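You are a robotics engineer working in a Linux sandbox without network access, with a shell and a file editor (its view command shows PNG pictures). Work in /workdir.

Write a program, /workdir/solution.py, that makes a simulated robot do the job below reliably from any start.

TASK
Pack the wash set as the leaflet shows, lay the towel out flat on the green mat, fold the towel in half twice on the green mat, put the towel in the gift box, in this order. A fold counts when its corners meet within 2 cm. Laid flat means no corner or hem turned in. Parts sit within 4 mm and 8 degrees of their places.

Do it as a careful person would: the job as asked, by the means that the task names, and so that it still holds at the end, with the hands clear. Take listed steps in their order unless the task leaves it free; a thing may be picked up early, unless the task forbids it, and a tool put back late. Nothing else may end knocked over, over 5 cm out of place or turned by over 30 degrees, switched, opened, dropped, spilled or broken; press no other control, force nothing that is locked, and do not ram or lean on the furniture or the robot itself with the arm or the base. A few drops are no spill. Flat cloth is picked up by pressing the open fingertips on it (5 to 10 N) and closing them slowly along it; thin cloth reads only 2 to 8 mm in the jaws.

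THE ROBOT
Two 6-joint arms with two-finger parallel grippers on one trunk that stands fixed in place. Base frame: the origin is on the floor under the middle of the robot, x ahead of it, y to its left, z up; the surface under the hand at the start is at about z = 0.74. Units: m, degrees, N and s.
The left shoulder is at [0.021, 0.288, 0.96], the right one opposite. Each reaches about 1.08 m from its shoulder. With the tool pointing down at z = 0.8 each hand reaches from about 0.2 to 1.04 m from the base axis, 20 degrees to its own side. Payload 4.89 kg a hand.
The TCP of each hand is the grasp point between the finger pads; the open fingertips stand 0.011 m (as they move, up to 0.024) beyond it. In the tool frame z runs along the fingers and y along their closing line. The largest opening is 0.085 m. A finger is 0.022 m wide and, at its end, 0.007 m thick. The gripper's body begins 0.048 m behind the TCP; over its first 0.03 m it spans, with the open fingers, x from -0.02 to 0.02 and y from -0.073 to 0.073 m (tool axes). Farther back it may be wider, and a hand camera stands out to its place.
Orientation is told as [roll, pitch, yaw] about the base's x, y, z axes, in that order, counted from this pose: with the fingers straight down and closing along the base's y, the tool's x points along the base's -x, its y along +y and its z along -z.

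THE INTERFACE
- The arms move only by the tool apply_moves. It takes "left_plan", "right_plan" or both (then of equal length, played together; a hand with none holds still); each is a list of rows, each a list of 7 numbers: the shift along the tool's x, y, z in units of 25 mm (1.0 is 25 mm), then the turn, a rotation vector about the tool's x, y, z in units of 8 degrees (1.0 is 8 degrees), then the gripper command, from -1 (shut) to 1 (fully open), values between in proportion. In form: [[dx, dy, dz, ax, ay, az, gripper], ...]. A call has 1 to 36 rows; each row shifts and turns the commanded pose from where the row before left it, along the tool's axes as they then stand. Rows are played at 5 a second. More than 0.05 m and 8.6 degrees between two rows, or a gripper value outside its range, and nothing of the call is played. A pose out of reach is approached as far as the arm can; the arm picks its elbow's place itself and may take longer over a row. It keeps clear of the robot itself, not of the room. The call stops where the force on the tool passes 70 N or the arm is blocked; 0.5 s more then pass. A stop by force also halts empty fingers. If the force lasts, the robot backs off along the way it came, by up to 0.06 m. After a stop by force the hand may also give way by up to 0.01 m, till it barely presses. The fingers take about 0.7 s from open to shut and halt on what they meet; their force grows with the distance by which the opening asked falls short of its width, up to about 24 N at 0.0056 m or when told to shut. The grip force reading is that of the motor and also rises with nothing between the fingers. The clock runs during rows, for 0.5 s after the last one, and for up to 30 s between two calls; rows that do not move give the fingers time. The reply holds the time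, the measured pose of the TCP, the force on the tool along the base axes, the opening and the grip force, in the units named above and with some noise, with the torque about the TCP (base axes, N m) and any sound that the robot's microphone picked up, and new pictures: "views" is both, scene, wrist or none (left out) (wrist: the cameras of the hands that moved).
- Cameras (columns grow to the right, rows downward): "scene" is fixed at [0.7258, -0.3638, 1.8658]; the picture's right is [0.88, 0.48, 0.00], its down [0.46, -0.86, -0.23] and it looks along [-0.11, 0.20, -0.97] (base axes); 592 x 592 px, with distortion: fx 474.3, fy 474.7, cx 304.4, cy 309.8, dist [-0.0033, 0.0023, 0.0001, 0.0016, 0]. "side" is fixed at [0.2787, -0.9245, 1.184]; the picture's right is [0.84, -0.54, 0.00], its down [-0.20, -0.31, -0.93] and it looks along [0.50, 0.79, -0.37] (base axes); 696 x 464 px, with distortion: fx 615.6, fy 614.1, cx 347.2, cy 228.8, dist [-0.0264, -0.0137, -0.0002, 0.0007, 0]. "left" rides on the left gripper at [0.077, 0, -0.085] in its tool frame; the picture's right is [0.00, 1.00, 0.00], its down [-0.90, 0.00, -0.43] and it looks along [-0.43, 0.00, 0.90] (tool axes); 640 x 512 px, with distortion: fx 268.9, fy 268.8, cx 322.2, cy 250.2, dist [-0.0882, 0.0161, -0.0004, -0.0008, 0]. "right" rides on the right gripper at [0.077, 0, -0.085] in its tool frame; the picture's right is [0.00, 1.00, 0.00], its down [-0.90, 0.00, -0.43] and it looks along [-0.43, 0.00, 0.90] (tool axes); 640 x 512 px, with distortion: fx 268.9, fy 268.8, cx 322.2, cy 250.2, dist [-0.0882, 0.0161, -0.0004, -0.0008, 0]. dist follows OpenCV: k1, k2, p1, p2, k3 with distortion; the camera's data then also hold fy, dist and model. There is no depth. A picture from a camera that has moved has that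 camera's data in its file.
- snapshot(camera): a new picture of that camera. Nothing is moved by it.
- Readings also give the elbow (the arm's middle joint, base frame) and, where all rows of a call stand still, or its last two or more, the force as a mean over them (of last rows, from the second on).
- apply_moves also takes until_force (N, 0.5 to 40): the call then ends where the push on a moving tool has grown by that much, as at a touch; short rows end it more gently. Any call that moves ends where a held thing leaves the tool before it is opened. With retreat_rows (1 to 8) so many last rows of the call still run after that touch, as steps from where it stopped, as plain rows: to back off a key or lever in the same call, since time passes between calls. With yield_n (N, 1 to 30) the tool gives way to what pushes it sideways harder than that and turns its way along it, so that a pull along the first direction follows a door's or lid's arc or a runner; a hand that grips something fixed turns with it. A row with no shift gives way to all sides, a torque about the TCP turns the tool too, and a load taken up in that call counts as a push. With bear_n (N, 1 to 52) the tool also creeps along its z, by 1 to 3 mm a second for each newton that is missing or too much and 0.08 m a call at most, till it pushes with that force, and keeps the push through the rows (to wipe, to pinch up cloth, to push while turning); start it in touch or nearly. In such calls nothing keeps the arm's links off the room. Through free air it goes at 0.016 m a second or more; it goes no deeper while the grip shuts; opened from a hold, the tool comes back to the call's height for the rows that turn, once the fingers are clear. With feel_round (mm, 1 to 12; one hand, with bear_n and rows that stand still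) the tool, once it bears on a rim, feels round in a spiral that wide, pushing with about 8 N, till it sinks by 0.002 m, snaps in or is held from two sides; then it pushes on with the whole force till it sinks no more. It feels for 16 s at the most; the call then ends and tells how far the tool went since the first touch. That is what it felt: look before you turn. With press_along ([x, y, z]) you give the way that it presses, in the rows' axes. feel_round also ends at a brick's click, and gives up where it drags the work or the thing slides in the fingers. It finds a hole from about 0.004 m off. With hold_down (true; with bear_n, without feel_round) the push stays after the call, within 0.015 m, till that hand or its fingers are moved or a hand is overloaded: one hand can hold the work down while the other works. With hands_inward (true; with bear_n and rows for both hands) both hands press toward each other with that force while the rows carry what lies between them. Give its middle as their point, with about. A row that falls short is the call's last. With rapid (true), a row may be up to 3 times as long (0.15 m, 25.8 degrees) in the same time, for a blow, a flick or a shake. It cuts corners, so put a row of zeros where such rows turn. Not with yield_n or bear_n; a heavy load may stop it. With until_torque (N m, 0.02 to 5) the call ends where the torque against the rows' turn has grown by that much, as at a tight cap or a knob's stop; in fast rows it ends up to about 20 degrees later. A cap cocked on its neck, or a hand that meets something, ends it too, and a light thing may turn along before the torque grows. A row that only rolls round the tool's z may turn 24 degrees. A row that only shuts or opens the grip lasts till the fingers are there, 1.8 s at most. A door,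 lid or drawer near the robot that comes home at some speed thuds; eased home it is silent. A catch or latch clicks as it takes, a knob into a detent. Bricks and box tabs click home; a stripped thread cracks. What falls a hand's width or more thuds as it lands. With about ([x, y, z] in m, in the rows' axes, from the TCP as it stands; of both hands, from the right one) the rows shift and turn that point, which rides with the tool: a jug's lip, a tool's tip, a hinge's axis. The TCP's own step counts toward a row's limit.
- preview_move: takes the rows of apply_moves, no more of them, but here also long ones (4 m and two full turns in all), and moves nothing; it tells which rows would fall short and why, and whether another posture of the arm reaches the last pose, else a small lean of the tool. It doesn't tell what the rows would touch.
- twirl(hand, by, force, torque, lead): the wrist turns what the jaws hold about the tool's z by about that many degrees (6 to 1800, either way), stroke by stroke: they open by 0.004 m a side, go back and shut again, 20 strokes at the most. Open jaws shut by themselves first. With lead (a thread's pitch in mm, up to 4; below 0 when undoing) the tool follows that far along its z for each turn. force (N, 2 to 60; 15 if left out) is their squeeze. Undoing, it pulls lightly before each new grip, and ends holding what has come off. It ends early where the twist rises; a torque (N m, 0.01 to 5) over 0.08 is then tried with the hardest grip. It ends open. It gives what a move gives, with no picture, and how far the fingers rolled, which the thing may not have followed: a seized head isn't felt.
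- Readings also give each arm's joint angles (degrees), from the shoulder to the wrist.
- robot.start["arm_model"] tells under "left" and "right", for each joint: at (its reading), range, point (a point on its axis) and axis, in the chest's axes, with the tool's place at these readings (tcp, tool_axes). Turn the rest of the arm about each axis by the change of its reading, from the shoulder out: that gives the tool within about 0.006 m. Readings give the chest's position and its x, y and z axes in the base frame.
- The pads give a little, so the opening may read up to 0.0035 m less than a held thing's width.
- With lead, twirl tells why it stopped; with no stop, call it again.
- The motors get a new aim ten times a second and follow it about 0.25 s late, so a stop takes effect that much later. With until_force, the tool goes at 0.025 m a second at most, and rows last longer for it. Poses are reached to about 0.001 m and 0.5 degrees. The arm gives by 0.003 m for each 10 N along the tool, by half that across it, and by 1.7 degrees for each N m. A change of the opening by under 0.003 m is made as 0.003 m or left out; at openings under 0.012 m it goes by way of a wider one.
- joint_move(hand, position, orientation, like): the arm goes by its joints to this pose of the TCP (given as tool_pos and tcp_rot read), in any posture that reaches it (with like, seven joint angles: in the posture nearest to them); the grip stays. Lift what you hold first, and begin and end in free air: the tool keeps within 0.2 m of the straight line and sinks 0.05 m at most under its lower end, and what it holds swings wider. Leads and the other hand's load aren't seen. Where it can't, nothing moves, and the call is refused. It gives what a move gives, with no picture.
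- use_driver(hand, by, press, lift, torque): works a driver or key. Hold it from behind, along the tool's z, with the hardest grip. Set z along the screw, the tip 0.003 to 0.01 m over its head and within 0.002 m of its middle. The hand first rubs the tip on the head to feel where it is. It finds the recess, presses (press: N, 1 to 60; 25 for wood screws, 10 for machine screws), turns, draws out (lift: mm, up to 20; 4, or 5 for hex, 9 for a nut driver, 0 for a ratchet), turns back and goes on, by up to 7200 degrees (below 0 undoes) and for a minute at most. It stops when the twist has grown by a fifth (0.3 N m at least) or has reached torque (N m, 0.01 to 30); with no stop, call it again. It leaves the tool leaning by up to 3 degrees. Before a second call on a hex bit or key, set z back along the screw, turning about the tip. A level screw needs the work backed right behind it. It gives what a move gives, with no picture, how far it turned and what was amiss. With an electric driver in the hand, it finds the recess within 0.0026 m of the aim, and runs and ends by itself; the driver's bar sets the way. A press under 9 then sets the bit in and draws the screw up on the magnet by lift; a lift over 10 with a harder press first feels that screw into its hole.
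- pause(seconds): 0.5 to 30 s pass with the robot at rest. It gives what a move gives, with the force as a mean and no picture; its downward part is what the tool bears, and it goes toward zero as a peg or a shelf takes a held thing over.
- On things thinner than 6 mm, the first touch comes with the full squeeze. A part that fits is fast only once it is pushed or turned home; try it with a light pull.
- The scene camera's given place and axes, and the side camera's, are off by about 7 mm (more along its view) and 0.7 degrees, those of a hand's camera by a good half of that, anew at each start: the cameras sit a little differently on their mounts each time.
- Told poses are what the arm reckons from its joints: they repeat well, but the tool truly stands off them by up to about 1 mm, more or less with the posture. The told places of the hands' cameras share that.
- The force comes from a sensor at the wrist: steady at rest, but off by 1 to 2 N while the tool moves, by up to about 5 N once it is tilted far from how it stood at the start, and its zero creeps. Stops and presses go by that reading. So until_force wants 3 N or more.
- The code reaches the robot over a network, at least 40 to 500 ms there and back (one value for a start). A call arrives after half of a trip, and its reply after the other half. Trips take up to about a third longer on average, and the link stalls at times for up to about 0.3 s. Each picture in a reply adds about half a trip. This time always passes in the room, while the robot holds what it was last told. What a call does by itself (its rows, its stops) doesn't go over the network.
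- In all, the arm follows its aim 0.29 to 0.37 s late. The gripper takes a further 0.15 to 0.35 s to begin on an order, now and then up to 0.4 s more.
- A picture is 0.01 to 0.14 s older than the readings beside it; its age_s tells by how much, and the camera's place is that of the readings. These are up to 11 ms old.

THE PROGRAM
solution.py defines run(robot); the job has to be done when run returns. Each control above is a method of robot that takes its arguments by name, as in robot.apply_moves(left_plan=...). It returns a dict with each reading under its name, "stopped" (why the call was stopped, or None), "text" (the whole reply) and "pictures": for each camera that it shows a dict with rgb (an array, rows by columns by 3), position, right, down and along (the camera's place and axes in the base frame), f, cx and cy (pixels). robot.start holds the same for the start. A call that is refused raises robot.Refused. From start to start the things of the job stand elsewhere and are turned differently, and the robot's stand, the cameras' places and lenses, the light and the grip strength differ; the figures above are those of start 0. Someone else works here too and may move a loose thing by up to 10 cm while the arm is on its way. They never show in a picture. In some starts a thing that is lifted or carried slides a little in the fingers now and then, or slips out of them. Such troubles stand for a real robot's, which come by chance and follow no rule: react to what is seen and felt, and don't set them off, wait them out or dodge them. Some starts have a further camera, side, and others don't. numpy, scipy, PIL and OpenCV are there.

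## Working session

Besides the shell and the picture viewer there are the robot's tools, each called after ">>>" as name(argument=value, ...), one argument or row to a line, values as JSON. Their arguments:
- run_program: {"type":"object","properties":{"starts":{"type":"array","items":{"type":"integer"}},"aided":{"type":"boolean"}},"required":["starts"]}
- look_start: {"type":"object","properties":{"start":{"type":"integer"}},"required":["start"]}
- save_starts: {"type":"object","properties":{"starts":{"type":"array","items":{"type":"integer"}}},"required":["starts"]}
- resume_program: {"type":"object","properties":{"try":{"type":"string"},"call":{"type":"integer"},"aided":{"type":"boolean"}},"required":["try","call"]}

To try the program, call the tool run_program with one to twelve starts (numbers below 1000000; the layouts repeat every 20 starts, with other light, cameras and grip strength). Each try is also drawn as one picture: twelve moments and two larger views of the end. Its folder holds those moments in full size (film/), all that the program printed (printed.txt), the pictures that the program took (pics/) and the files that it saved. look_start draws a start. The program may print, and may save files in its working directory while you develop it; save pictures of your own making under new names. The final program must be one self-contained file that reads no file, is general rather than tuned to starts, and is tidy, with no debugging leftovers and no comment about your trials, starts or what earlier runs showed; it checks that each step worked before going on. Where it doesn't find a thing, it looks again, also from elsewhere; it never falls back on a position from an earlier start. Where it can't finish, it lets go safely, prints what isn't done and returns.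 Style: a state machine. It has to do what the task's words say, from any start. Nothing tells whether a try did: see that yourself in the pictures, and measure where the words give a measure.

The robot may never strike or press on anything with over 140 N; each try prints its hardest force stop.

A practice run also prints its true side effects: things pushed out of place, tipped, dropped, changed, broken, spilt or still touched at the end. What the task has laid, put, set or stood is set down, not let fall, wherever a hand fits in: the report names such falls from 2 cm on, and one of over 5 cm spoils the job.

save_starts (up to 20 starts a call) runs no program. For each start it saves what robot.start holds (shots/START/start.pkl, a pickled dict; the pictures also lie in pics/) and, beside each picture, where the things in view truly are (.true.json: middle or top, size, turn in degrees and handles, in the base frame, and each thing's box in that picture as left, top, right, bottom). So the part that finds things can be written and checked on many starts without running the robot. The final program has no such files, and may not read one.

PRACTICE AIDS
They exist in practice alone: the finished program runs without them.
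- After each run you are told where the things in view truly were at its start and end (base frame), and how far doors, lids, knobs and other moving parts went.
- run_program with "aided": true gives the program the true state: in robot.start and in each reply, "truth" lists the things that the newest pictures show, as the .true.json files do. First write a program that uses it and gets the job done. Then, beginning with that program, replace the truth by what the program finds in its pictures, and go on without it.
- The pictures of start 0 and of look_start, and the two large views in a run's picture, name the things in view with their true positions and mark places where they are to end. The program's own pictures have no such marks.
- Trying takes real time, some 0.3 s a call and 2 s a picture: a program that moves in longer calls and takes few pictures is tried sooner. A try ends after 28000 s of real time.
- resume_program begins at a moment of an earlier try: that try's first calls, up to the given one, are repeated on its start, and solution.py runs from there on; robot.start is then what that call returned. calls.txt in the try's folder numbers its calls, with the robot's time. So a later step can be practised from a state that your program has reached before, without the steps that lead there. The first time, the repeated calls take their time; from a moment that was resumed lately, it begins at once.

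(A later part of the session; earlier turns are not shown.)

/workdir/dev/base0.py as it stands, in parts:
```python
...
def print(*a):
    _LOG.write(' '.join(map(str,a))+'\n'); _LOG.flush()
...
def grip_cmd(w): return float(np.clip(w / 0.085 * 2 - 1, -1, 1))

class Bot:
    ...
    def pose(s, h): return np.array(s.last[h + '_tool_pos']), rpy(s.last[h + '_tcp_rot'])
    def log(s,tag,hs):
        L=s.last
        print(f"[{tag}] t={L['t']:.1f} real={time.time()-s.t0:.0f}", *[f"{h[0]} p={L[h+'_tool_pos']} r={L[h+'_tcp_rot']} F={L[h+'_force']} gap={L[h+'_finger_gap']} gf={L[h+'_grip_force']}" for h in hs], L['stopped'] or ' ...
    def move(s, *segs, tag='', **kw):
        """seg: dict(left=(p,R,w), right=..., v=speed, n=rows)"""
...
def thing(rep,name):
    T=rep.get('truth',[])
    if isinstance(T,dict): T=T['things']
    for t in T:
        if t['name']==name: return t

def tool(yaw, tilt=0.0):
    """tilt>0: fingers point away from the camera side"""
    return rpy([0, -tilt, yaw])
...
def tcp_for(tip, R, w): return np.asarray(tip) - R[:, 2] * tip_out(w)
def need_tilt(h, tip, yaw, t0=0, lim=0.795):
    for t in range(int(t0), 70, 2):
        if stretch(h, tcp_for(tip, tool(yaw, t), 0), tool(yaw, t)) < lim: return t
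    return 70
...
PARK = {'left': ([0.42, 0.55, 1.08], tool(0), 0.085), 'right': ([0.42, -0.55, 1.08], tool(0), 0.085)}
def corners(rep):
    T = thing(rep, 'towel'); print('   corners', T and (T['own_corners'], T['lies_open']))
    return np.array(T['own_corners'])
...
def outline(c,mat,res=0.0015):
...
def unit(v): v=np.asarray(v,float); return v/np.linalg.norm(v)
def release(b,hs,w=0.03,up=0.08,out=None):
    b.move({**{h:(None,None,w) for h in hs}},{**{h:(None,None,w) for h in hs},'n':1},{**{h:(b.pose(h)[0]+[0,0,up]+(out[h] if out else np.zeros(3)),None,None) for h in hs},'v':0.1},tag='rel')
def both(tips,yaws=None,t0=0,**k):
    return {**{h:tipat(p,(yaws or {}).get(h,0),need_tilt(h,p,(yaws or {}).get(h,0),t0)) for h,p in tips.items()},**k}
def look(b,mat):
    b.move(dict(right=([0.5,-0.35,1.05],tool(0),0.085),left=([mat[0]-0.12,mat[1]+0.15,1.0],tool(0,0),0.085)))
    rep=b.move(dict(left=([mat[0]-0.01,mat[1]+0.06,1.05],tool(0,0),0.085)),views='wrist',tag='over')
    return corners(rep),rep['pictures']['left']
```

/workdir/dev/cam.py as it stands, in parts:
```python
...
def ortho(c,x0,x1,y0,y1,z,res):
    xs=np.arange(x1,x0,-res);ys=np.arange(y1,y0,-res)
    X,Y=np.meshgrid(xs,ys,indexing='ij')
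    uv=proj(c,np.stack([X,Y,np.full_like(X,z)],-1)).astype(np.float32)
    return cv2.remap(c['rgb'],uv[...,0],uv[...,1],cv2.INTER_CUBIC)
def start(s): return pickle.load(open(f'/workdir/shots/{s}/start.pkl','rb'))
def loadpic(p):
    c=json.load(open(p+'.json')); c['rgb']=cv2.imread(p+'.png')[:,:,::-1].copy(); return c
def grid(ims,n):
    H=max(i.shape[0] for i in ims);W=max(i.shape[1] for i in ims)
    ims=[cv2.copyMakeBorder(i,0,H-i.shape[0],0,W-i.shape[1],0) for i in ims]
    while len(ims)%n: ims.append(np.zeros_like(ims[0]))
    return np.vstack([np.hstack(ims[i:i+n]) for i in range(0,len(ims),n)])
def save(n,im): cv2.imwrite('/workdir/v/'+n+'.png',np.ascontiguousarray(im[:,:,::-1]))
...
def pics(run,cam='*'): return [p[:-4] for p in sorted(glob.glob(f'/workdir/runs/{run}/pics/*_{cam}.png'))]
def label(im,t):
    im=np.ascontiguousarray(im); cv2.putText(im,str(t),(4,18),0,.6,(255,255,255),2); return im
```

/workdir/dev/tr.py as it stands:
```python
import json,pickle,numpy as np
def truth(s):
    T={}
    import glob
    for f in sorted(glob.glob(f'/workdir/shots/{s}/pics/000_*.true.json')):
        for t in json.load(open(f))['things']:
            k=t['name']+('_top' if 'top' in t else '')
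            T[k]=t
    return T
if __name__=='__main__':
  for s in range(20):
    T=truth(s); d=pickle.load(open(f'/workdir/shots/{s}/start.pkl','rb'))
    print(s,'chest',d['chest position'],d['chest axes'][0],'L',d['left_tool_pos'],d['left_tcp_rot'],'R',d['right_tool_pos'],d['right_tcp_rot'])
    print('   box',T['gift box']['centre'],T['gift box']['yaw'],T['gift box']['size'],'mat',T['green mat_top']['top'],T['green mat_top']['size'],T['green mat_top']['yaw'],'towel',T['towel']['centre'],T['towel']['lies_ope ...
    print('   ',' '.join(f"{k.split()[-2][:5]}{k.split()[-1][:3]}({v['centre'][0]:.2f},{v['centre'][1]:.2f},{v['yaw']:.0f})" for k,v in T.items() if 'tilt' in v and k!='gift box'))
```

```bash
cd /workdir/runs; for s in 0 1 3 10; do echo == $s; grep -v 'corners\|var\|\[\]\|over\|rel\|above' 005_start$s/log.txt | sed -E 's/real=[0-9]+//; s/ r=\[[^]]*\]//g; s/0\././g; s/, /,/g' | cut -c1-200; done; grep -h above 005_start0/log.txt | cut -c1-60
```

```text
== 0
[pinch] t=11.7  l p=[.7529,.347,.768] F=[.8,1.3,6.7] gap=.0 gf=19.3 
[drag] t=16.1  l p=[.7386,-.0517,.77] F=[.6,.3,-.3] gap=.0 gf=19.7 
[pinch] t=38.3  l p=[.6616,.5179,.7698] F=[1.2,-.6,6.9] gap=.0079 gf=5.8 r p=[.7407,.3347,.7685] F=[-3.1,.0,6.9] gap=.0061 gf=4.7 
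[far] t=43.2  l p=[.9015,.1527,1.0871] F=[-.6,.3,-1.0] gap=.0068 gf=2.8 r p=[.8965,-.0239,1.0901] F=[-1.4,.1,-1.3] gap=.0029 gf=23.3 
[laid] t=48.5  l p=[.6188,.152,.7757] F=[.3,.9,.5] gap=.0068 gf=2.2 r p=[.6167,-.024,.7762] F=[-.1,-.7,.7] gap=.0029 gf=23.7 
[pinch] t=66.7  l p=[.8809,.2184,.7699] F=[-.1,-1.2,6.9] gap=.0014 gf=3.2 r p=[.8639,-.0443,.7695] F=[-.4,.5,6.9] gap=.0058 gf=4.6 
[far] t=68.0  l p=[.8681,.2076,.8465] F=[-.1,.0,-.8] gap=.0004 gf=.2 r p=[.854,-.0327,.8461] F=[-.8,.0,-.9] gap=.0025 gf=23.9 stopped in row 3 (left hand): the held thing left the tool; the commanded 
[laid] t=73.5  l p=[.6161,.2147,.7767] F=[.1,-.1,-.2] gap=.0004 gf=.0 r p=[.6169,-.025,.7766] F=[-.1,-.5,.2] gap=.0025 gf=24.4 
[pinch] t=88.2  l p=[.7986,-.0338,.8545] F=[.4,.1,.3] gap=.0 gf=18.4 r p=[.8576,-.1021,.8537] F=[-.4,-.7,.3] gap=.0 gf=18.0 
[fold] t=89.0  l p=[.7986,-.0339,.855] F=[.2,.4,-.2] gap=.0 gf=18.2 r p=[.8576,-.102,.8541] F=[-.1,.0,.0] gap=.0 gf=18.2 stopped in row 1 (left hand): the arm was blocked (arm near the other arm); the
[pinch] t=101.8  l p=[.7757,.0803,.7694] F=[-.3,-1.4,7.1] gap=.0036 gf=22.6 
[fold2] t=105.5  l p=[.774,-.0819,.7858] F=[-.4,1.6,3.5] gap=.0036 gf=21.8 
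[pinch] t=123.8  r p=[.6554,-.0436,.7713] F=[-1.1,-.7,6.8] gap=.0 gf=19.2 
[carry] t=127.9  r p=[.8748,-.2178,.9826] F=[-.3,-.3,.6] gap=.0 gf=19.6 
[put] t=131.1  r p=[.7548,-.217,.7888] F=[.1,-1.0,.2] gap=.0 gf=19.8 
== 1
[pinch] t=13.0  l p=[.6903,.2619,.7695] F=[1.0,1.0,6.9] gap=.0 gf=2.1 
[drag] t=17.0  l p=[.6884,-.0503,.7713] F=[-.1,.2,.4] gap=.0 gf=19.8 
[pinch] t=38.3  l p=[.6555,.4519,.7694] F=[.0,-2.4,7.3] gap=.006 gf=9.3 r p=[.6835,.2591,.772] F=[.6,3.1,7.5] gap=.004 gf=26.2 
[far] t=43.0  l p=[.8557,.1514,1.091] F=[.8,-.7,-.3] gap=.0052 gf=3.8 r p=[.8533,-.0238,1.0897] F=[-.8,-.1,.0] gap=.0029 gf=43.4 
[laid] t=47.6  l p=[.5671,.1514,.7753] F=[.3,-.8,1.0] gap=.0052 gf=5.0 r p=[.5666,-.0253,.7773] F=[.3,-.5,.0] gap=.0029 gf=43.8 
[pinch] t=66.6  l p=[.7869,.2,.7695] F=[.6,-1.9,7.5] gap=.0 gf=35.5 r p=[.8209,-.0446,.7701] F=[.3,.6,6.5] gap=.0072 gf=5.1 
[far] t=7.7  l p=[.8558,.2021,1.0918] F=[-.5,-.5,-.2] gap=.0 gf=34.3 r p=[.8493,-.0253,1.0888] F=[-1.0,-.3,-.1] gap=.0036 gf=42.1 
[laid] t=75.5  l p=[.568,.2003,.7753] F=[.7,-.1,.9] gap=.0 gf=34.3 r p=[.5673,-.0238,.7786] F=[1.7,-.2,4.5] gap=.0036 gf=41.7 
[pinch] t=89.7  l p=[.7631,-.0484,.8658] F=[4.4,4.0,-1.4] gap=.0 gf=35.0 r p=[.7522,-.1287,.8583] F=[-4.2,-4.0,3.4] gap=.0 gf=34.3 
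[fold] t=9.6  l p=[.7631,-.0484,.8659] F=[1.6,-.4,1.7] gap=.0 gf=35.1 r p=[.752,-.1283,.8581] F=[-.5,-.4,-.1] gap=.0 gf=34.4 stopped in row 1 (left hand): the arm was blocked (hand on the other arm); 
[pinch] t=105.2  l p=[.6735,.0525,.7743] F=[.9,-2.2,6.5] gap=.0 gf=35.0 
[fold2] t=108.9  l p=[.6734,-.0761,.7853] F=[.2,-.1,1.0] gap=.0 gf=35.3 
[pinch] t=136.3  r p=[.5493,-.0025,.7688] F=[-.6,-1.4,6.9] gap=.006 gf=14.2 
[carry] t=14.9  r p=[.824,-.2177,.9816] F=[.5,.3,-.8] gap=.006 gf=13.3 
[put] t=144.3  r p=[.705,-.2169,.7898] F=[.8,.0,-.3] gap=.006 gf=13.5 
== 3
[pinch] t=9.9  l p=[.5446,.338,.7695] F=[1.0,-.6,7.3] gap=.0 gf=34.1 
[drag] t=13.7  l p=[.6403,.0494,.7714] F=[.3,.0,-.1] gap=.0 gf=32.9 
[pinch] t=29.9  l p=[.5313,.5289,.7699] F=[-.4,-1.0,7.1] gap=.0044 gf=28.5 r p=[.5382,.3328,.769] F=[-.7,-1.3,8.5] gap=.0 gf=34.5 
[far] t=31.5  l p=[.5402,.499,.8424] F=[.3,.1,-.8] gap=.0044 gf=28.1 r p=[.5472,.3236,.8403] F=[-.4,.1,.2] gap=.0 gf=34.5 stopped in row 3 (right hand): the held thing left the tool; the commanded pos
[laid] t=38.0  l p=[.517,.2501,.7774] F=[1.0,.3,.8] gap=.0044 gf=28.2 r p=[.5165,.0752,.7761] F=[.3,.2,-.5] gap=.0 gf=34.5 
[pinch] t=59.2  l p=[.7509,.3553,.7688] F=[.8,-.6,8.2] gap=.0052 gf=6.3 r p=[.7716,.2593,.7734] F=[-3.7,-.8,5.6] gap=.0036 gf=4.6 
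[far] t=62.1  l p=[.6853,.1836,1.0581] F=[27.7,-5.8,11.3] gap=.0031 gf=42.8 r p=[.6701,.1,1.0627] F=[-27.5,6.0,-12.8] gap=.0016 gf=42.7 
[laid] t=67.2  l p=[.5295,.1652,.7755] F=[41.0,4.4,11.7] gap=.0031 gf=42.6 r p=[.5077,.0838,.7794] F=[-39.2,-5.3,-8.2] gap=.0016 gf=42.8 
[pinch] t=81.5  l p=[.7425,.2219,.8524] F=[-3.8,1.7,-.4] gap=.0 gf=33.5 r p=[.6696,.1485,.8558] F=[4.1,-1.9,.6] gap=.0 gf=34.8 
[fold] t=82.4  l p=[.7428,.2218,.8525] F=[-.3,-.2,-.3] gap=.0 gf=33.2 r p=[.6694,.1486,.8558] F=[.1,-.7,.3] gap=.0 gf=34.7 stopped in row 1 (left hand): the arm was blocked (hand on the other arm); th
[pinch] t=101.1  l p=[.6107,.1993,.7696] F=[.3,-.1,8.4] gap=.0068 gf=4.3 
[fold2] t=104.7  l p=[.6088,.051,.7849] F=[.4,.1,.5] gap=.0039 gf=42.2 
[pinch] t=121.7  r p=[.4674,.1043,.7679] F=[-1.3,-1.3,4.9] gap=.0 gf=34.0 
[carry] t=126.3  r p=[.7749,-.1172,.9826] F=[-.1,.2,.1] gap=.0 gf=34.3 
[put] t=129.6  r p=[.6553,-.1189,.7891] F=[-.1,.1,-.8] gap=.0 gf=33.9 
== 10
[pinch] t=13.7  l p=[.6947,.2136,.7673] F=[1.0,.1,6.0] gap=.0008 gf=2.8 
[drag] t=15.1  l p=[.7062,.1781,.809] F=[1.0,-.6,-.3] gap=.0 gf=.1 stopped in row 3 (left hand): the held thing left the tool; the commanded pose is now the measured one
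[pinch] t=35.4  l p=[.593,.3809,.7702] F=[-.9,.1,6.9] gap=.0051 gf=13.7 r p=[.6872,.2041,.768] F=[-.5,-1.3,7.7] gap=.0 gf=1.7 
[far] t=4.5  l p=[.8056,.0544,1.0912] F=[.5,.3,-.9] gap=.004 gf=21.5 r p=[.809,-.1245,1.0897] F=[-.4,.2,-1.0] gap=.0 gf=1.2 
[laid] t=45.4  l p=[.5158,.0561,.7774] F=[1.2,-.6,1.5] gap=.004 gf=2.9 r p=[.5154,-.1244,.7769] F=[-.5,.0,-.4] gap=.0 gf=1.5 
[pinch] t=59.3  l p=[.7358,.0202,.85] F=[8.0,4.4,-.5] gap=.0 gf=17.5 r p=[.7324,-.0612,.855] F=[-8.2,-5.1,-.1] gap=.0 gf=17.2 
[far] t=6.5  l p=[.7356,.0203,.8497] F=[.0,.4,.1] gap=.0 gf=17.1 r p=[.7326,-.0608,.8549] F=[-.4,-.9,-.1] gap=.0 gf=17.2 stopped in row 1 (left hand): the arm was blocked (hand on the other arm); the 
[laid] t=61.7  l p=[.7474,.0091,.8788] F=[11.5,3.0,5.8] gap=.0 gf=16.6 r p=[.7412,-.0722,.8842] F=[-1.8,-2.7,-6.6] gap=.0 gf=16.9 
[pinch] t=76.9  l p=[.7361,.0215,.8461] F=[12.4,4.3,1.3] gap=.0 gf=16.6 r p=[.7342,-.0595,.8488] F=[-12.6,-4.7,-1.6] gap=.0 gf=17.1 
[fold] t=78.1  l p=[.7358,.0215,.8458] F=[.5,-.5,-.2] gap=.0 gf=17.3 r p=[.7343,-.059,.8487] F=[.0,.3,-.7] gap=.0 gf=17.2 stopped in row 1 (left hand): the arm was blocked (hand on the other arm); the
[pinch] t=93.1  l p=[.6539,.1054,.7752] F=[.6,.6,6.8] gap=.0064 gf=16.4 
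[fold2] t=97.0  l p=[.6531,.0032,.7866] F=[.0,.6,3.0] gap=.0045 gf=2.6 
[pinch] t=116.7  r p=[.5317,.0327,.771] F=[-1.7,-.6,8.2] gap=.0056 gf=14.3 
[carry] t=122.0  r p=[.7741,-.3189,.9799] F=[-.3,.5,-1.0] gap=.0051 gf=12.8 
[put] t=125.9  r p=[.6564,-.3185,.7891] F=[.4,.3,-.8] gap=.0051 gf=13.1 
[above] t=5.4 real=7 l p=[0.7526, 0.3465, 0.7743] r=[0.0, 0.
[above] t=30.2 real=64 l p=[0.6611, 0.5183, 0.7763] r=[0.3, 
[above] t=59.1 real=174 l p=[0.8802, 0.2189, 0.7744] r=[0.2,
[above] t=85.2 real=282 l p=[0.7986, -0.0348, 0.8807] r=[0.1
[above] t=98.5 real=310 l p=[0.7752, 0.0811, 0.7789] r=[-0.1
[above] t=119.4 real=371 r p=[0.655, -0.043, 0.7864] r=[0.1,
```

```bash
cd /workdir/dev; cat >> base0.py <<'E'
def R3(yaw,tilt,roll): return tool(yaw,tilt)@Rotation.from_euler('x',roll,degrees=True).as_matrix()
def pinch2(b,G,w=0.04,F=7,rows=8,z=0.742,views=None,high=0.10):
    """G: hand -> (xy,yaw,tilt,roll); smooth closing"""
    R={h:R3(*g[1:]) for h,g in G.items()}
    at=lambda h,dz:(tcp_for([G[h][0][0],G[h][0][1],z+dz+0.011*abs(math.sin(math.radians(G[h][2])))],R[h],w),R[h],w)
    b.move({h:at(h,high) for h in G},{**{h:at(h,0.007) for h in G},'v':0.15},tag='above')
    plan=[[0,0,0,0,0,0,grip_cmd(w)]]*5
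    for i in range(rows): plan.append([0.004*(-1)**i,0,0,0,0,0,grip_cmd(w+(0.013-w)*(i+1)/rows)])
    plan+=[[0,0,0,0,0,0,-1]]*3
    a={h+'_plan':plan for h in G}
    if views: a['views']=views
    b.last=b.r.apply_moves(**a,bear_n=F)
    for h in G: b.grip[h]=0.0
    b.log('pinch',list(G))
    return all(b.last[h+'_finger_gap']>0.002 for h in G)
def order(C):
    k=np.argsort(C[:,0]); n=k[:2][np.argsort(C[k[:2],1])]; f=k[2:][np.argsort(C[k[2:],1])]
    return C[n[0],:2],C[n[1],:2],C[f[0],:2],C[f[1],:2]
def ins(A,B,sg,a=0.03,c=0.014):
    e=unit(B-A); n=np.array([e[1],-e[0]])*sg
    return A+e*a+n*c,B-e*a+n*c
def lay(b,mat,A,B,w=0.045):
    d=B-A; yaw=np.degrees(np.arctan2(d[1],d[0]))-90
    span=np.linalg.norm(d)-w+0.005
    Y={'left':yaw,'right':yaw}
    if not pinch2(b,{h:(p,yaw,need_tilt(h,[p[0],p[1],0.745],yaw),0) for h,p in (('right',A),('left',B))},w=w):
        release(b,('left','right'),w=w); return False
    x0=mat[0]-0.185+0.02+0.012
    yr=mat[1]-span/2 if span>0.17 else mat[1]-0.11
    e=unit(d)*(w/2)
    def at(x,z,t0=0,**k): return both({'right':[x,yr,z],'left':[x,yr+span,z]},t0=t0,**k)
    b.move(both({'right':[*(A+e),0.80],'left':[*(B-e),0.80]},Y),at(x0+0.15,1.08),at(x0+0.29,1.07),{'left':(None,)*3,'n':2},tag='far')
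    b.move(at(x0+0.29,1.03),at(x0+0.20,0.935,v=0.15),at(x0+0.12,0.84,v=0.15),at(x0+0.07,0.785,v=0.15),at(x0+0.035,0.76,v=0.1),at(x0,0.752,v=0.1),tag='laid')
    release(b,('left','right'),w=w)
    return True
def flatten(b,robot):
    T=thing(robot.start,'towel'); c=np.array(T['own_corners'][2]); m=np.array(T['centre'])
    mat=np.array(thing(robot.start,'green mat')['top'])
    u=m-c;u[2]=0;u/=np.linalg.norm(u)
    p=c+u*0.04
    yaw=np.degrees(np.arctan2(u[1],u[0]))-90
    b.move(dict(right=PARK['right']))
    for k in range(3):
        if pinch2(b,{'left':(p,yaw,need_tilt('left',p,yaw),0)},w=0.045+0.01*k): break
        release(b,['left'],up=0.03); p=p+u*0.005
    q1=np.array([p[0]+0.10,p[1]-0.13,0.84])
    q=np.array([mat[0]-0.03,mat[1]-0.12,0.77])
    b.move(both({'left':[p[0],p[1]-0.02,0.78]},{'left':yaw}),both({'left':q1},{'left':yaw+20},v=0.15),both({'left':q},{'left':0},v=0.15),both({'left':q+[0,-0.015,-0.02]}),tag='drag')
    release(b,['left'],w=0.045)
    C,pic=look(b,mat)
    if np.linalg.norm(C[2]-C[3])>0.28:
        lay(b,mat,*ins(C[2,:2],C[3,:2],1))
    else:
        O=outline(pic,mat)
        A=C[2,:2]; d=np.linalg.norm(O-A,axis=1)
        k=np.where(abs(d-0.235)<0.003)[0]; k=k[np.argmin(O[k,0])]
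        lay(b,mat,*ins(A,O[k],1))
    C,pic=look(b,mat)
    for k in range(2):
        nr,nl,fr,fl=order(C)
        if min(np.linalg.norm(C[i]-C[i-1]) for i in range(4))>0.275: break
        if np.linalg.norm(fr-fl)>0.25: lay(b,mat,*ins(fr,fl,-1))
        elif np.linalg.norm(nr-nl)>0.25: lay(b,mat,*ins(nr,nl,1))
        else: return None
        C,pic=look(b,mat)
    return mat,C
E
cat > e5.py <<'E'
def run(robot):
    b=Bot(robot)
    rng=np.random.default_rng(int(robot.start['pictures']['scene']['f']*10))
    r=flatten(b,robot)
    if r is None: return
    mat,C=r
    idx=[int(np.argmin(np.linalg.norm(C[:,:2]-p,axis=1))) for p in order(C)]
    for trial in range(7):
        nr,nl,fr,fl=C[idx,:2]
        if min(np.linalg.norm(C[i]-C[i-1]) for i in range(4))<0.25: break
        w=rng.choice([0.03,0.04,0.055]); rows=rng.choice([1,8]); F=rng.choice([6,10])
        G={};info={}
        for h,c,o,f in (('right',nr,nl,fr),('left',nl,nr,fl)):
            e=unit(o-c); n=np.array([1,0.]); n=unit(n-e*(n@e))
            mode=rng.choice(['hem','across','diag']); inset=rng.choice([-0.002,0.006,0.012])
            if mode=='hem': u=e; p=c+u*(inset+w/2)+n*0.013
            if mode=='across': u=n; p=c+u*(inset+w/2)+e*0.013
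            if mode=='diag': u=unit(e+n); p=c+u*(inset+0.005+w/2)
            yaw=(np.degrees(np.arctan2(u[1],u[0]))-90+90)%180-90
            if mode=='across': yaw=(yaw%180) if h=='right' else (yaw%180-180)
            sg=np.sign(tool(yaw)[:2,1]@u)
            roll=sg*np.degrees(0.0035/w) if inset<0 else 0
            if (R3(yaw,0,roll)[2,1]*sg)<0: roll=-roll
            G[h]=(p,yaw,0,roll); info[h]=(str(mode),inset)
        t0=b.last['t']
        pinch2(b,G,w=w,F=F,rows=rows,high=0.04); dt=b.last['t']-t0
        g0={h:b.last[h+'_finger_gap'] for h in G}
        P={h:b.pose(h)[0] for h in G}; s={'left':np.array([0.01,-0.02,0]),'right':np.array([0.01,0.02,0])}
        rep=b.move({h:(P[h]+s[h]+[0,0,0.05],None,None) for h in G},views='wrist',tag='lift')
        C2=corners(rep)
        for h,i in (('right',idx[0]),('left',idx[1])):
            p,R=b.pose(h); d=C2[i]-(p+R[:,2]*0.024)
            print('RES',h,*info[h],'w',w,'rows',rows,'F',F,'dt',round(dt,1),'gap',g0[h],rep[h+'_finger_gap'],'rel',np.round(d*1000))
        b.move({h:(P[h]+[-0.003,0,0.006],None,None) for h in G})
        release(b,('left','right'),w=w,up=0.04)
        C=corners(robot.snapshot(camera='left'))
E
cat base0.py e5.py > ../solution.py
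```

```text
(no output)
```

>>> run_program(
  starts=[0,1,2,4,5,9,10,12,13,16],
  aided=true,
)

```text
start 0: the program ran to its end; ended at 161 s after 56 calls; force stops 0; side effects: none; picture: runs/006_start0/film.png
truly, at the start (base frame, m): tooth mug middle [0.62, -0.503, 0.785], turned -72.0 degrees; shampoo bottle middle [0.649, -0.417, 0.786], turned 130.0 degrees; shower gel bottle middle [0.771, -0.551, 0.786], turned -139.0 degrees; toothpaste tube middle [0.59, -0.313, 0.793], turned 129.0 degrees; travel toothbrush middle [0.639, -0.353, 0.797], turned -66.0 degrees; guest soap middle [0.636, -0.257, 0.773], turned 0.0 degrees; floss pack middle [0.585, -0.167, 0.769], turned 69.0 degrees; towel middle [0.763, 0.457, 0.759], its own corners [[0.733, 0.541, 0.745], [0.813, 0.446, 0.742], [0.751, 0.326, 0.743], [0.667, 0.498, 0.744]], 35% lying open; green mat top [0.77, 0.105, 0.742], turned -90.0 degrees; gift box top [0.825, -0.218, 0.744], turned -90.0 degrees; gift box middle [0.825, -0.28, 0.76], turned -90.0 degrees
truly, at the end (base frame, m): tooth mug middle [0.62, -0.503, 0.785], turned -72.0 degrees; shampoo bottle middle [0.649, -0.417, 0.786], turned 130.0 degrees; shower gel bottle middle [0.771, -0.551, 0.786], turned -139.0 degrees; toothpaste tube middle [0.59, -0.313, 0.793], turned 129.0 degrees; travel toothbrush middle [0.639, -0.353, 0.797], turned -66.0 degrees; guest soap middle [0.636, -0.257, 0.773], turned 0.0 degrees; floss pack middle [0.585, -0.167, 0.769], turned 69.0 degrees; towel middle [0.652, 0.104, 0.742], its own corners [[0.785, 0.261, 0.748], [0.798, -0.036, 0.745], [0.538, -0.045, 0.705], [0.567, 0.232, 0.743]], 89% lying open; green mat top [0.77, 0.105, 0.742], turned -90.0 degrees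; gift box top [0.825, -0.218, 0.744], turned -90.0 degrees; gift box middle [0.825, -0.28, 0.76], turned -90.0 degrees

start 1: the program ran to its end; ended at 114 s after 28 calls; force stops 0; side effects: none; picture: runs/006_start1/film.png
truly, at the start (base frame, m): tooth mug middle [0.572, -0.392, 0.785], turned -103.0 degrees; shampoo bottle middle [0.54, -0.22, 0.786], turned 53.0 degrees; shower gel bottle middle [0.577, -0.323, 0.786], turned 8.0 degrees; toothpaste tube middle [0.601, -0.193, 0.793], turned -7.0 degrees; travel toothbrush middle [0.633, -0.353, 0.797], turned -88.0 degrees; guest soap middle [0.609, -0.511, 0.773], turned 16.0 degrees; floss pack middle [0.622, -0.27, 0.769], turned -4.0 degrees; towel middle [0.742, 0.375, 0.758], its own corners [[0.744, 0.464, 0.744], [0.793, 0.35, 0.742], [0.681, 0.243, 0.745], [0.665, 0.439, 0.744]], 37% lying open; green mat top [0.72, 0.105, 0.742], turned -90.0 degrees; gift box top [0.775, -0.218, 0.744], turned -90.0 degrees; gift box middle [0.775, -0.28, 0.76], turned -90.0 degrees
truly, at the end (base frame, m): tooth mug middle [0.572, -0.392, 0.785], turned -103.0 degrees; shampoo bottle middle [0.54, -0.22, 0.786], turned 53.0 degrees; shower gel bottle middle [0.577, -0.323, 0.786], turned 8.0 degrees; toothpaste tube middle [0.601, -0.193, 0.793], turned -7.0 degrees; travel toothbrush middle [0.633, -0.353, 0.797], turned -88.0 degrees; guest soap middle [0.609, -0.511, 0.773], turned 16.0 degrees; floss pack middle [0.622, -0.27, 0.769], turned -4.0 degrees; towel middle [0.652, 0.106, 0.748], its own corners [[0.783, 0.256, 0.748], [0.784, -0.043, 0.745], [0.581, -0.028, 0.751], [0.574, 0.234, 0.754]], 78% lying open; green mat top [0.72, 0.105, 0.742], turned -90.0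 degrees; gift box top [0.775, -0.218, 0.744], turned -90.0 degrees; gift box middle [0.775, -0.28, 0.76], turned -90.0 degrees

start 2: the program ran to its end; ended at 61 s after 14 calls; force stops 0; side effects: none; picture: runs/006_start2/film.png
truly, at the start (base frame, m): tooth mug middle [0.671, -0.368, 0.785], turned 72.0 degrees; shampoo bottle middle [0.669, -0.066, 0.786], turned -80.0 degrees; shower gel bottle middle [0.66, -0.228, 0.786], turned -23.0 degrees; toothpaste tube middle [0.719, -0.14, 0.793], turned 104.0 degrees; travel toothbrush middle [0.694, -0.276, 0.797], turned -84.0 degrees; guest soap middle [0.649, -0.148, 0.773], turned -60.0 degrees; floss pack middle [0.722, -0.214, 0.769], turned -32.0 degrees; towel middle [0.803, 0.422, 0.759], its own corners [[0.814, 0.511, 0.744], [0.844, 0.391, 0.742], [0.729, 0.309, 0.745], [0.732, 0.508, 0.743]], 37% lying open; green mat top [0.82, 0.155, 0.742], turned -90.0 degrees; gift box top [0.875, -0.168, 0.744], turned -90.0 degrees; gift box middle [0.875, -0.23, 0.76], turned -90.0 degrees
truly, at the end (base frame, m): tooth mug middle [0.671, -0.368, 0.785], turned 72.0 degrees; shampoo bottle middle [0.669, -0.066, 0.786], turned -80.0 degrees; shower gel bottle middle [0.66, -0.228, 0.786], turned -23.0 degrees; toothpaste tube middle [0.719, -0.14, 0.793], turned 104.0 degrees; travel toothbrush middle [0.694, -0.276, 0.797], turned -84.0 degrees; guest soap middle [0.649, -0.148, 0.773], turned -60.0 degrees; floss pack middle [0.722, -0.214, 0.769], turned -32.0 degrees; towel middle [0.773, 0.097, 0.75], its own corners [[0.948, 0.202, 0.749], [0.831, -0.005, 0.745], [0.62, -0.024, 0.743], [0.695, 0.194, 0.748]], 78% lying open; green mat top [0.82, 0.155, 0.742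], turned -90.0 degrees; gift box top [0.875, -0.168, 0.744], turned -90.0 degrees

start 4: the program ran to its end; ended at 117 s after 28 calls; force stops 0; side effects: none; picture: runs/006_start4/film.png
truly, at the start (base frame, m): tooth mug middle [0.687, -0.471, 0.785], turned -111.0 degrees; shampoo bottle middle [0.653, -0.11, 0.786], turned 24.0 degrees; shower gel bottle middle [0.645, -0.347, 0.786], turned -9.0 degrees; toothpaste tube middle [0.725, -0.211, 0.793], turned -164.0 degrees; travel toothbrush middle [0.676, -0.3, 0.797], turned -93.0 degrees; guest soap middle [0.629, -0.163, 0.773], turned -10.0 degrees; floss pack middle [0.714, -0.15, 0.769], turned 143.0 degrees; towel middle [0.801, 0.359, 0.759], its own corners [[0.825, 0.445, 0.744], [0.838, 0.321, 0.742], [0.7, 0.261, 0.745], [0.755, 0.454, 0.743]], 37% lying open; green mat top [0.82, 0.105, 0.742], turned -90.0 degrees; gift box top [0.875, -0.218, 0.744], turned -90.0 degrees
truly, at the end (base frame, m): tooth mug middle [0.687, -0.471, 0.785], turned -111.0 degrees; shampoo bottle middle [0.653, -0.11, 0.786], turned 24.0 degrees; shower gel bottle middle [0.645, -0.347, 0.786], turned -9.0 degrees; toothpaste tube middle [0.725, -0.211, 0.793], turned -164.0 degrees; travel toothbrush middle [0.676, -0.3, 0.797], turned -93.0 degrees; guest soap middle [0.629, -0.163, 0.773], turned -10.0 degrees; floss pack middle [0.714, -0.15, 0.769], turned 143.0 degrees; towel middle [0.752, 0.104, 0.746], its own corners [[0.887, 0.255, 0.746], [0.89, -0.044, 0.745], [0.687, -0.031, 0.751], [0.686, 0.232, 0.756]], 85% lying open; green mat top [0.82, 0.105, 0.742], turned -90.0 degrees; gift box top [0.875, -0.218, 0.744], turned -90.0 degrees

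start 5: the program ran to its end; ended at 125 s after 28 calls; force stops 0; side effects: none; picture: runs/006_start5/film.png
truly, at the start (base frame, m): tooth mug middle [0.623, -0.402, 0.785], turned -177.0 degrees; shampoo bottle middle [0.664, -0.189, 0.786], turned 11.0 degrees; shower gel bottle middle [0.744, -0.547, 0.786], turned -156.0 degrees; toothpaste tube middle [0.706, -0.131, 0.793], turned -45.0 degrees; travel toothbrush middle [0.686, -0.241, 0.797], turned -74.0 degrees; guest soap middle [0.661, -0.317, 0.773], turned -68.0 degrees; floss pack middle [0.713, -0.413, 0.769], turned -167.0 degrees; towel middle [0.786, 0.403, 0.759], its own corners [[0.785, 0.491, 0.744], [0.837, 0.38, 0.742], [0.737, 0.278, 0.745], [0.708, 0.461, 0.744]], 36% lying open; green mat top [0.82, 0.105, 0.742], turned -90.0 degrees; gift box top [0.875, -0.218, 0.744], turned -90.0 degrees; gift box middle [0.875, -0.28, 0.76], turned -90.0 degrees
truly, at the end (base frame, m): tooth mug middle [0.623, -0.402, 0.785], turned -177.0 degrees; shampoo bottle middle [0.664, -0.189, 0.786], turned 11.0 degrees; shower gel bottle middle [0.744, -0.547, 0.786], turned -156.0 degrees; toothpaste tube middle [0.706, -0.131, 0.793], turned -45.0 degrees; travel toothbrush middle [0.686, -0.241, 0.797], turned -74.0 degrees; guest soap middle [0.661, -0.317, 0.773], turned -68.0 degrees; floss pack middle [0.713, -0.413, 0.769], turned -167.0 degrees; towel middle [0.755, 0.107, 0.747], its own corners [[0.829, 0.253, 0.745], [0.856, -0.042, 0.745], [0.687, -0.032, 0.753], [0.683, 0.246, 0.754]], 74% lying open; green mat top [0.82, 0.105, 0.742], turned -90.0 degrees; gift box top [0.875, -0.218, 0.744], turned -90.0 degrees

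start 9: the program ran to its end; ended at 58 s after 14 calls; force stops 0; side effects: none; picture: runs/006_start9/film.png
truly, at the start (base frame, m): tooth mug middle [0.651, -0.5, 0.785], turned -124.0 degrees; shampoo bottle middle [0.614, -0.181, 0.786], turned -1.0 degrees; shower gel bottle middle [0.65, -0.424, 0.786], turned 74.0 degrees; toothpaste tube middle [0.636, -0.259, 0.793], turned 7.0 degrees; travel toothbrush middle [0.664, -0.344, 0.797], turned -105.0 degrees; guest soap middle [0.612, -0.316, 0.773], turned -79.0 degrees; floss pack middle [0.563, -0.175, 0.769], turned 88.0 degrees; towel middle [0.742, 0.357, 0.757], its own corners [[0.73, 0.445, 0.744], [0.798, 0.341, 0.743], [0.687, 0.219, 0.745], [0.655, 0.413, 0.743]], 37% lying open; green mat top [0.77, 0.055, 0.742], turned -90.0 degrees; gift box top [0.825, -0.268, 0.744], turned -90.0 degrees; gift box middle [0.825, -0.33, 0.76], turned -90.0 degrees; leaflet middle [1.079, -0.238, 0.873], turned -97.0 degrees
truly, at the end (base frame, m): tooth mug middle [0.651, -0.5, 0.785], turned -124.0 degrees; shampoo bottle middle [0.614, -0.181, 0.786], turned -1.0 degrees; shower gel bottle middle [0.65, -0.424, 0.786], turned 74.0 degrees; toothpaste tube middle [0.636, -0.259, 0.793], turned 7.0 degrees; travel toothbrush middle [0.664, -0.344, 0.797], turned -105.0 degrees; guest soap middle [0.612, -0.316, 0.773], turned -79.0 degrees; floss pack middle [0.563, -0.175, 0.769], turned 88.0 degrees; towel middle [0.698, -0.007, 0.751], its own corners [[0.868, 0.103, 0.749], [0.786, -0.071, 0.745], [0.604, -0.084, 0.745], [0.589, 0.106, 0.745]], 78% lying open; green mat top [0.77, 0.055, 0.742], turned -90.0 degrees; gift box top [0.825, -0.268, 0.744], turned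 -90.0 degrees; gift box middle [0.825, -0.33, 0.76], turned -90.0 degrees

start 10: the program ran to its end; ended at 101 s after 28 calls; force stops 0; side effects: none; picture: runs/006_start10/film.png
truly, at the start (base frame, m): tooth mug middle [0.539, -0.594, 0.785], turned -151.0 degrees; shampoo bottle middle [0.567, -0.229, 0.786], turned -111.0 degrees; shower gel bottle middle [0.515, -0.516, 0.786], turned 114.0 degrees; toothpaste tube middle [0.565, -0.458, 0.793], turned 6.0 degrees; travel toothbrush middle [0.572, -0.418, 0.797], turned -90.0 degrees; guest soap middle [0.495, -0.367, 0.773], turned 89.0 degrees; floss pack middle [0.551, -0.332, 0.769], turned -15.0 degrees; towel middle [0.699, 0.331, 0.757], its own corners [[0.663, 0.415, 0.744], [0.757, 0.329, 0.742], [0.693, 0.193, 0.745], [0.589, 0.366, 0.744]], 37% lying open; green mat top [0.67, 0.005, 0.742], turned -90.0 degrees; gift box top [0.725, -0.318, 0.744], turned -90.0 degrees; gift box middle [0.725, -0.38, 0.76], turned -90.0 degrees
truly, at the end (base frame, m): tooth mug middle [0.539, -0.594, 0.785], turned -151.0 degrees; shampoo bottle middle [0.567, -0.229, 0.786], turned -111.0 degrees; shower gel bottle middle [0.515, -0.516, 0.786], turned 114.0 degrees; toothpaste tube middle [0.565, -0.458, 0.793], turned 6.0 degrees; travel toothbrush middle [0.572, -0.418, 0.797], turned -90.0 degrees; guest soap middle [0.495, -0.367, 0.773], turned 89.0 degrees; floss pack middle [0.551, -0.332, 0.769], turned -15.0 degrees; towel middle [0.607, 0.003, 0.746], its own corners [[0.741, 0.151, 0.745], [0.742, -0.148, 0.745], [0.536, -0.132, 0.756], [0.53, 0.141, 0.755]], 84% lying open; green mat top [0.67, 0.005, 0.742], turned -90.0 degrees; gift box top [0.725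, -0.318, 0.744], turned -90.0 degrees; gift box middle [0.725, -0.38, 0.76], turned -90.0 degrees

start 12: the program ran to its end; ended at 122 s after 28 calls; force stops 0; side effects: none; picture: runs/006_start12/film.png
truly, at the start (base frame, m): tooth mug middle [0.515, -0.485, 0.785], turned 53.0 degrees; shampoo bottle middle [0.541, -0.285, 0.786], turned 13.0 degrees; shower gel bottle middle [0.53, -0.218, 0.786], turned -157.0 degrees; toothpaste tube middle [0.645, -0.541, 0.793], turned -22.0 degrees; travel toothbrush middle [0.561, -0.347, 0.797], turned -106.0 degrees; guest soap middle [0.539, -0.415, 0.773], turned 179.0 degrees; floss pack middle [0.51, -0.347, 0.769], turned -149.0 degrees; towel middle [0.652, 0.308, 0.758], its own corners [[0.646, 0.398, 0.744], [0.705, 0.29, 0.742], [0.589, 0.168, 0.745], [0.57, 0.365, 0.744]], 37% lying open; green mat top [0.67, 0.055, 0.742], turned -90.0 degrees; gift box top [0.725, -0.268, 0.744], turned -90.0 degrees; gift box middle [0.725, -0.33, 0.76], turned -90.0 degrees
truly, at the end (base frame, m): tooth mug middle [0.515, -0.485, 0.785], turned 53.0 degrees; shampoo bottle middle [0.541, -0.285, 0.786], turned 13.0 degrees; shower gel bottle middle [0.53, -0.218, 0.786], turned -157.0 degrees; toothpaste tube middle [0.645, -0.541, 0.793], turned -22.0 degrees; travel toothbrush middle [0.561, -0.347, 0.797], turned -106.0 degrees; guest soap middle [0.539, -0.415, 0.773], turned 179.0 degrees; floss pack middle [0.51, -0.347, 0.769], turned -149.0 degrees; towel middle [0.602, 0.059, 0.747], its own corners [[0.735, 0.211, 0.749], [0.738, -0.088, 0.745], [0.535, -0.072, 0.751], [0.538, 0.184, 0.756]], 83% lying open; green mat top [0.67, 0.055, 0.742], turned -90.0 degrees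; gift box top [0.725, -0.268, 0.744], turned -90.0 degrees; gift box middle [0.725, -0.33, 0.76], turned -90.0 degrees

start 13: the program ran to its end; ended at 56 s after 14 calls; force stops 0; side effects: none; picture: runs/006_start13/film.png
truly, at the start (base frame, m): tooth mug middle [0.645, -0.449, 0.785], turned 163.0 degrees; shampoo bottle middle [0.639, -0.366, 0.786], turned 60.0 degrees; shower gel bottle middle [0.657, -0.193, 0.786], turned 41.0 degrees; toothpaste tube middle [0.593, -0.114, 0.793], turned -73.0 degrees; travel toothbrush middle [0.686, -0.305, 0.797], turned -102.0 degrees; guest soap middle [0.591, -0.187, 0.773], turned -156.0 degrees; floss pack middle [0.597, -0.279, 0.769], turned 142.0 degrees; towel middle [0.709, 0.383, 0.757], its own corners [[0.68, 0.471, 0.745], [0.767, 0.373, 0.743], [0.686, 0.24, 0.745], [0.612, 0.422, 0.744]], 38% lying open; green mat top [0.77, 0.105, 0.742], turned -90.0 degrees; gift box top [0.825, -0.218, 0.744], turned -90.0 degrees; gift box middle [0.825, -0.28, 0.76], turned -90.0 degrees
truly, at the end (base frame, m): tooth mug middle [0.645, -0.449, 0.785], turned 163.0 degrees; shampoo bottle middle [0.639, -0.366, 0.786], turned 60.0 degrees; shower gel bottle middle [0.657, -0.193, 0.786], turned 41.0 degrees; toothpaste tube middle [0.593, -0.114, 0.793], turned -73.0 degrees; travel toothbrush middle [0.686, -0.305, 0.797], turned -102.0 degrees; guest soap middle [0.591, -0.187, 0.773], turned -156.0 degrees; floss pack middle [0.597, -0.279, 0.769], turned 142.0 degrees; towel middle [0.715, 0.036, 0.749], its own corners [[0.889, 0.144, 0.75], [0.765, -0.003, 0.745], [0.586, -0.024, 0.747], [0.622, 0.126, 0.745]], 78% lying open; green mat top [0.77, 0.105, 0.742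], turned -90.0 degrees; gift box top [0.825, -0.218, 0.744], turned -90.0 degrees; gift box middle [0.825, -0.28, 0.76], turned -90.0 degrees

start 16: the program ran to its end; ended at 102 s after 28 calls; force stops 0; side effects: none; picture: runs/006_start16/film.png
truly, at the start (base frame, m): tooth mug middle [0.55, -0.498, 0.785], turned 36.0 degrees; shampoo bottle middle [0.576, -0.127, 0.786], turned -149.0 degrees; shower gel bottle middle [0.547, -0.401, 0.786], turned 29.0 degrees; toothpaste tube middle [0.545, -0.267, 0.793], turned 180.0 degrees; travel toothbrush middle [0.485, -0.279, 0.797], turned -78.0 degrees; guest soap middle [0.511, -0.139, 0.773], turned 179.0 degrees; floss pack middle [0.537, -0.203, 0.769], turned 75.0 degrees; towel middle [0.685, 0.378, 0.758], its own corners [[0.651, 0.461, 0.745], [0.74, 0.37, 0.742], [0.677, 0.244, 0.745], [0.591, 0.413, 0.743]], 36% lying open; green mat top [0.67, 0.105, 0.742], turned -90.0 degrees; gift box top [0.725, -0.218, 0.744], turned -90.0 degrees; gift box middle [0.725, -0.28, 0.76], turned -90.0 degrees
truly, at the end (base frame, m): tooth mug middle [0.55, -0.498, 0.785], turned 36.0 degrees; shampoo bottle middle [0.576, -0.127, 0.786], turned -149.0 degrees; shower gel bottle middle [0.547, -0.401, 0.786], turned 29.0 degrees; toothpaste tube middle [0.545, -0.267, 0.793], turned 180.0 degrees; travel toothbrush middle [0.485, -0.279, 0.797], turned -78.0 degrees; guest soap middle [0.511, -0.139, 0.773], turned 179.0 degrees; floss pack middle [0.537, -0.203, 0.769], turned 75.0 degrees; towel middle [0.604, 0.105, 0.747], its own corners [[0.74, 0.256, 0.746], [0.74, -0.043, 0.745], [0.536, -0.03, 0.754], [0.538, 0.232, 0.755]], 84% lying open; green mat top [0.67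, 0.105, 0.742], turned -90.0 degrees; gift box top [0.725, -0.218, 0.744], turned -90.0 degrees; gift box middle [0.725, -0.28, 0.76], turned -90.0 degrees
```

```bash
cd /workdir/runs; grep -h RES 006*/log.txt | cut -d' ' -f3- | sort | sed 's/0\././g'; grep -c laid 006*/log.txt
```

```text
across -.002 w .04 rows 1 F 10 dt 9.6 gap .0274 .0 rel [-4.  25. -44.]
across -.002 w .055 rows 1 F 6 dt 8.6 gap .0108 .0104 rel [-3. 11.  1.]
across -.002 w .055 rows 8 F 10 dt 13.0 gap .0065 .0043 rel [-3. 17.  8.]
across -.002 w .055 rows 8 F 10 dt 13.9 gap .0061 .0043 rel [-1. -5.  6.]
across .006 w .055 rows 1 F 10 dt 1.0 gap .0072 .0061 rel [-1.  15. -29.]
across .006 w .055 rows 8 F 10 dt 13.0 gap .0072 .0065 rel [ -2. -19.  -5.]
across .012 w .04 rows 1 F 10 dt 11.8 gap .0043 .0043 rel [ -5.  13. -17.]
across .012 w .055 rows 1 F 10 dt 1.0 gap .0076 .0076 rel [ -4. -15. -17.]
diag .012 w .055 rows 1 F 6 dt 8.6 gap .0036 .0036 rel [ -9.  -8. -18.]
hem -.002 w .04 rows 1 F 10 dt 11.8 gap .0079 .0061 rel [-1.  -2.  11.]
hem -.002 w .055 rows 8 F 10 dt 13.9 gap .0115 .0108 rel [-15.   1.   2.]
hem -.002 w .055 rows 8 F 6 dt 8.6 gap .0108 .0108 rel [-12.   2.   1.]
hem .006 w .04 rows 1 F 10 dt 9.6 gap .0061 .0043 rel [-13.  -8. -12.]
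hem .012 w .055 rows 8 F 6 dt 8.6 gap .0043 .0043 rel [-12.  -6. -16.]
006_start0/log.txt:1
006_start1/log.txt:3
006_start10/log.txt:3
006_start12/log.txt:3
006_start13/log.txt:1
006_start16/log.txt:3
006_start2/log.txt:1
006_start4/log.txt:3
006_start5/log.txt:3
006_start9/log.txt:1
```

```bash
cd /workdir/dev; python3 - <<'E'
from cam import *
from tr import truth
ims=[]
for s in (1,4,10,2,9):
  m=truth(s)['green mat_top']['top']
  P=pics(f'006_start{s}','left')[1:5]
  for k in range(4):
    if k<len(P):
      c=loadpic(P[k])
      ims.append(label(ortho(c,m[0]-.25,m[0]+.22,m[1]-.22,m[1]+.3,0.745,0.0018),s))
save('a',grid(ims,6))
E
cd ../runs; for s in 4 2; do echo == $s; grep -v 'var\|\[\]\|over\|rel\|above' 006_start$s/log.txt | sed -E 's/ r=\[[^]]*\]//g; s/([ ,\[=-])0\./\1./g; s/, /,/g' | cut -c1-200; done
```

```text
== 4
== 2sed: -e expression #1, char 50: unterminated 's' command
sed: -e expression #1, char 50: unterminated 's' command
```

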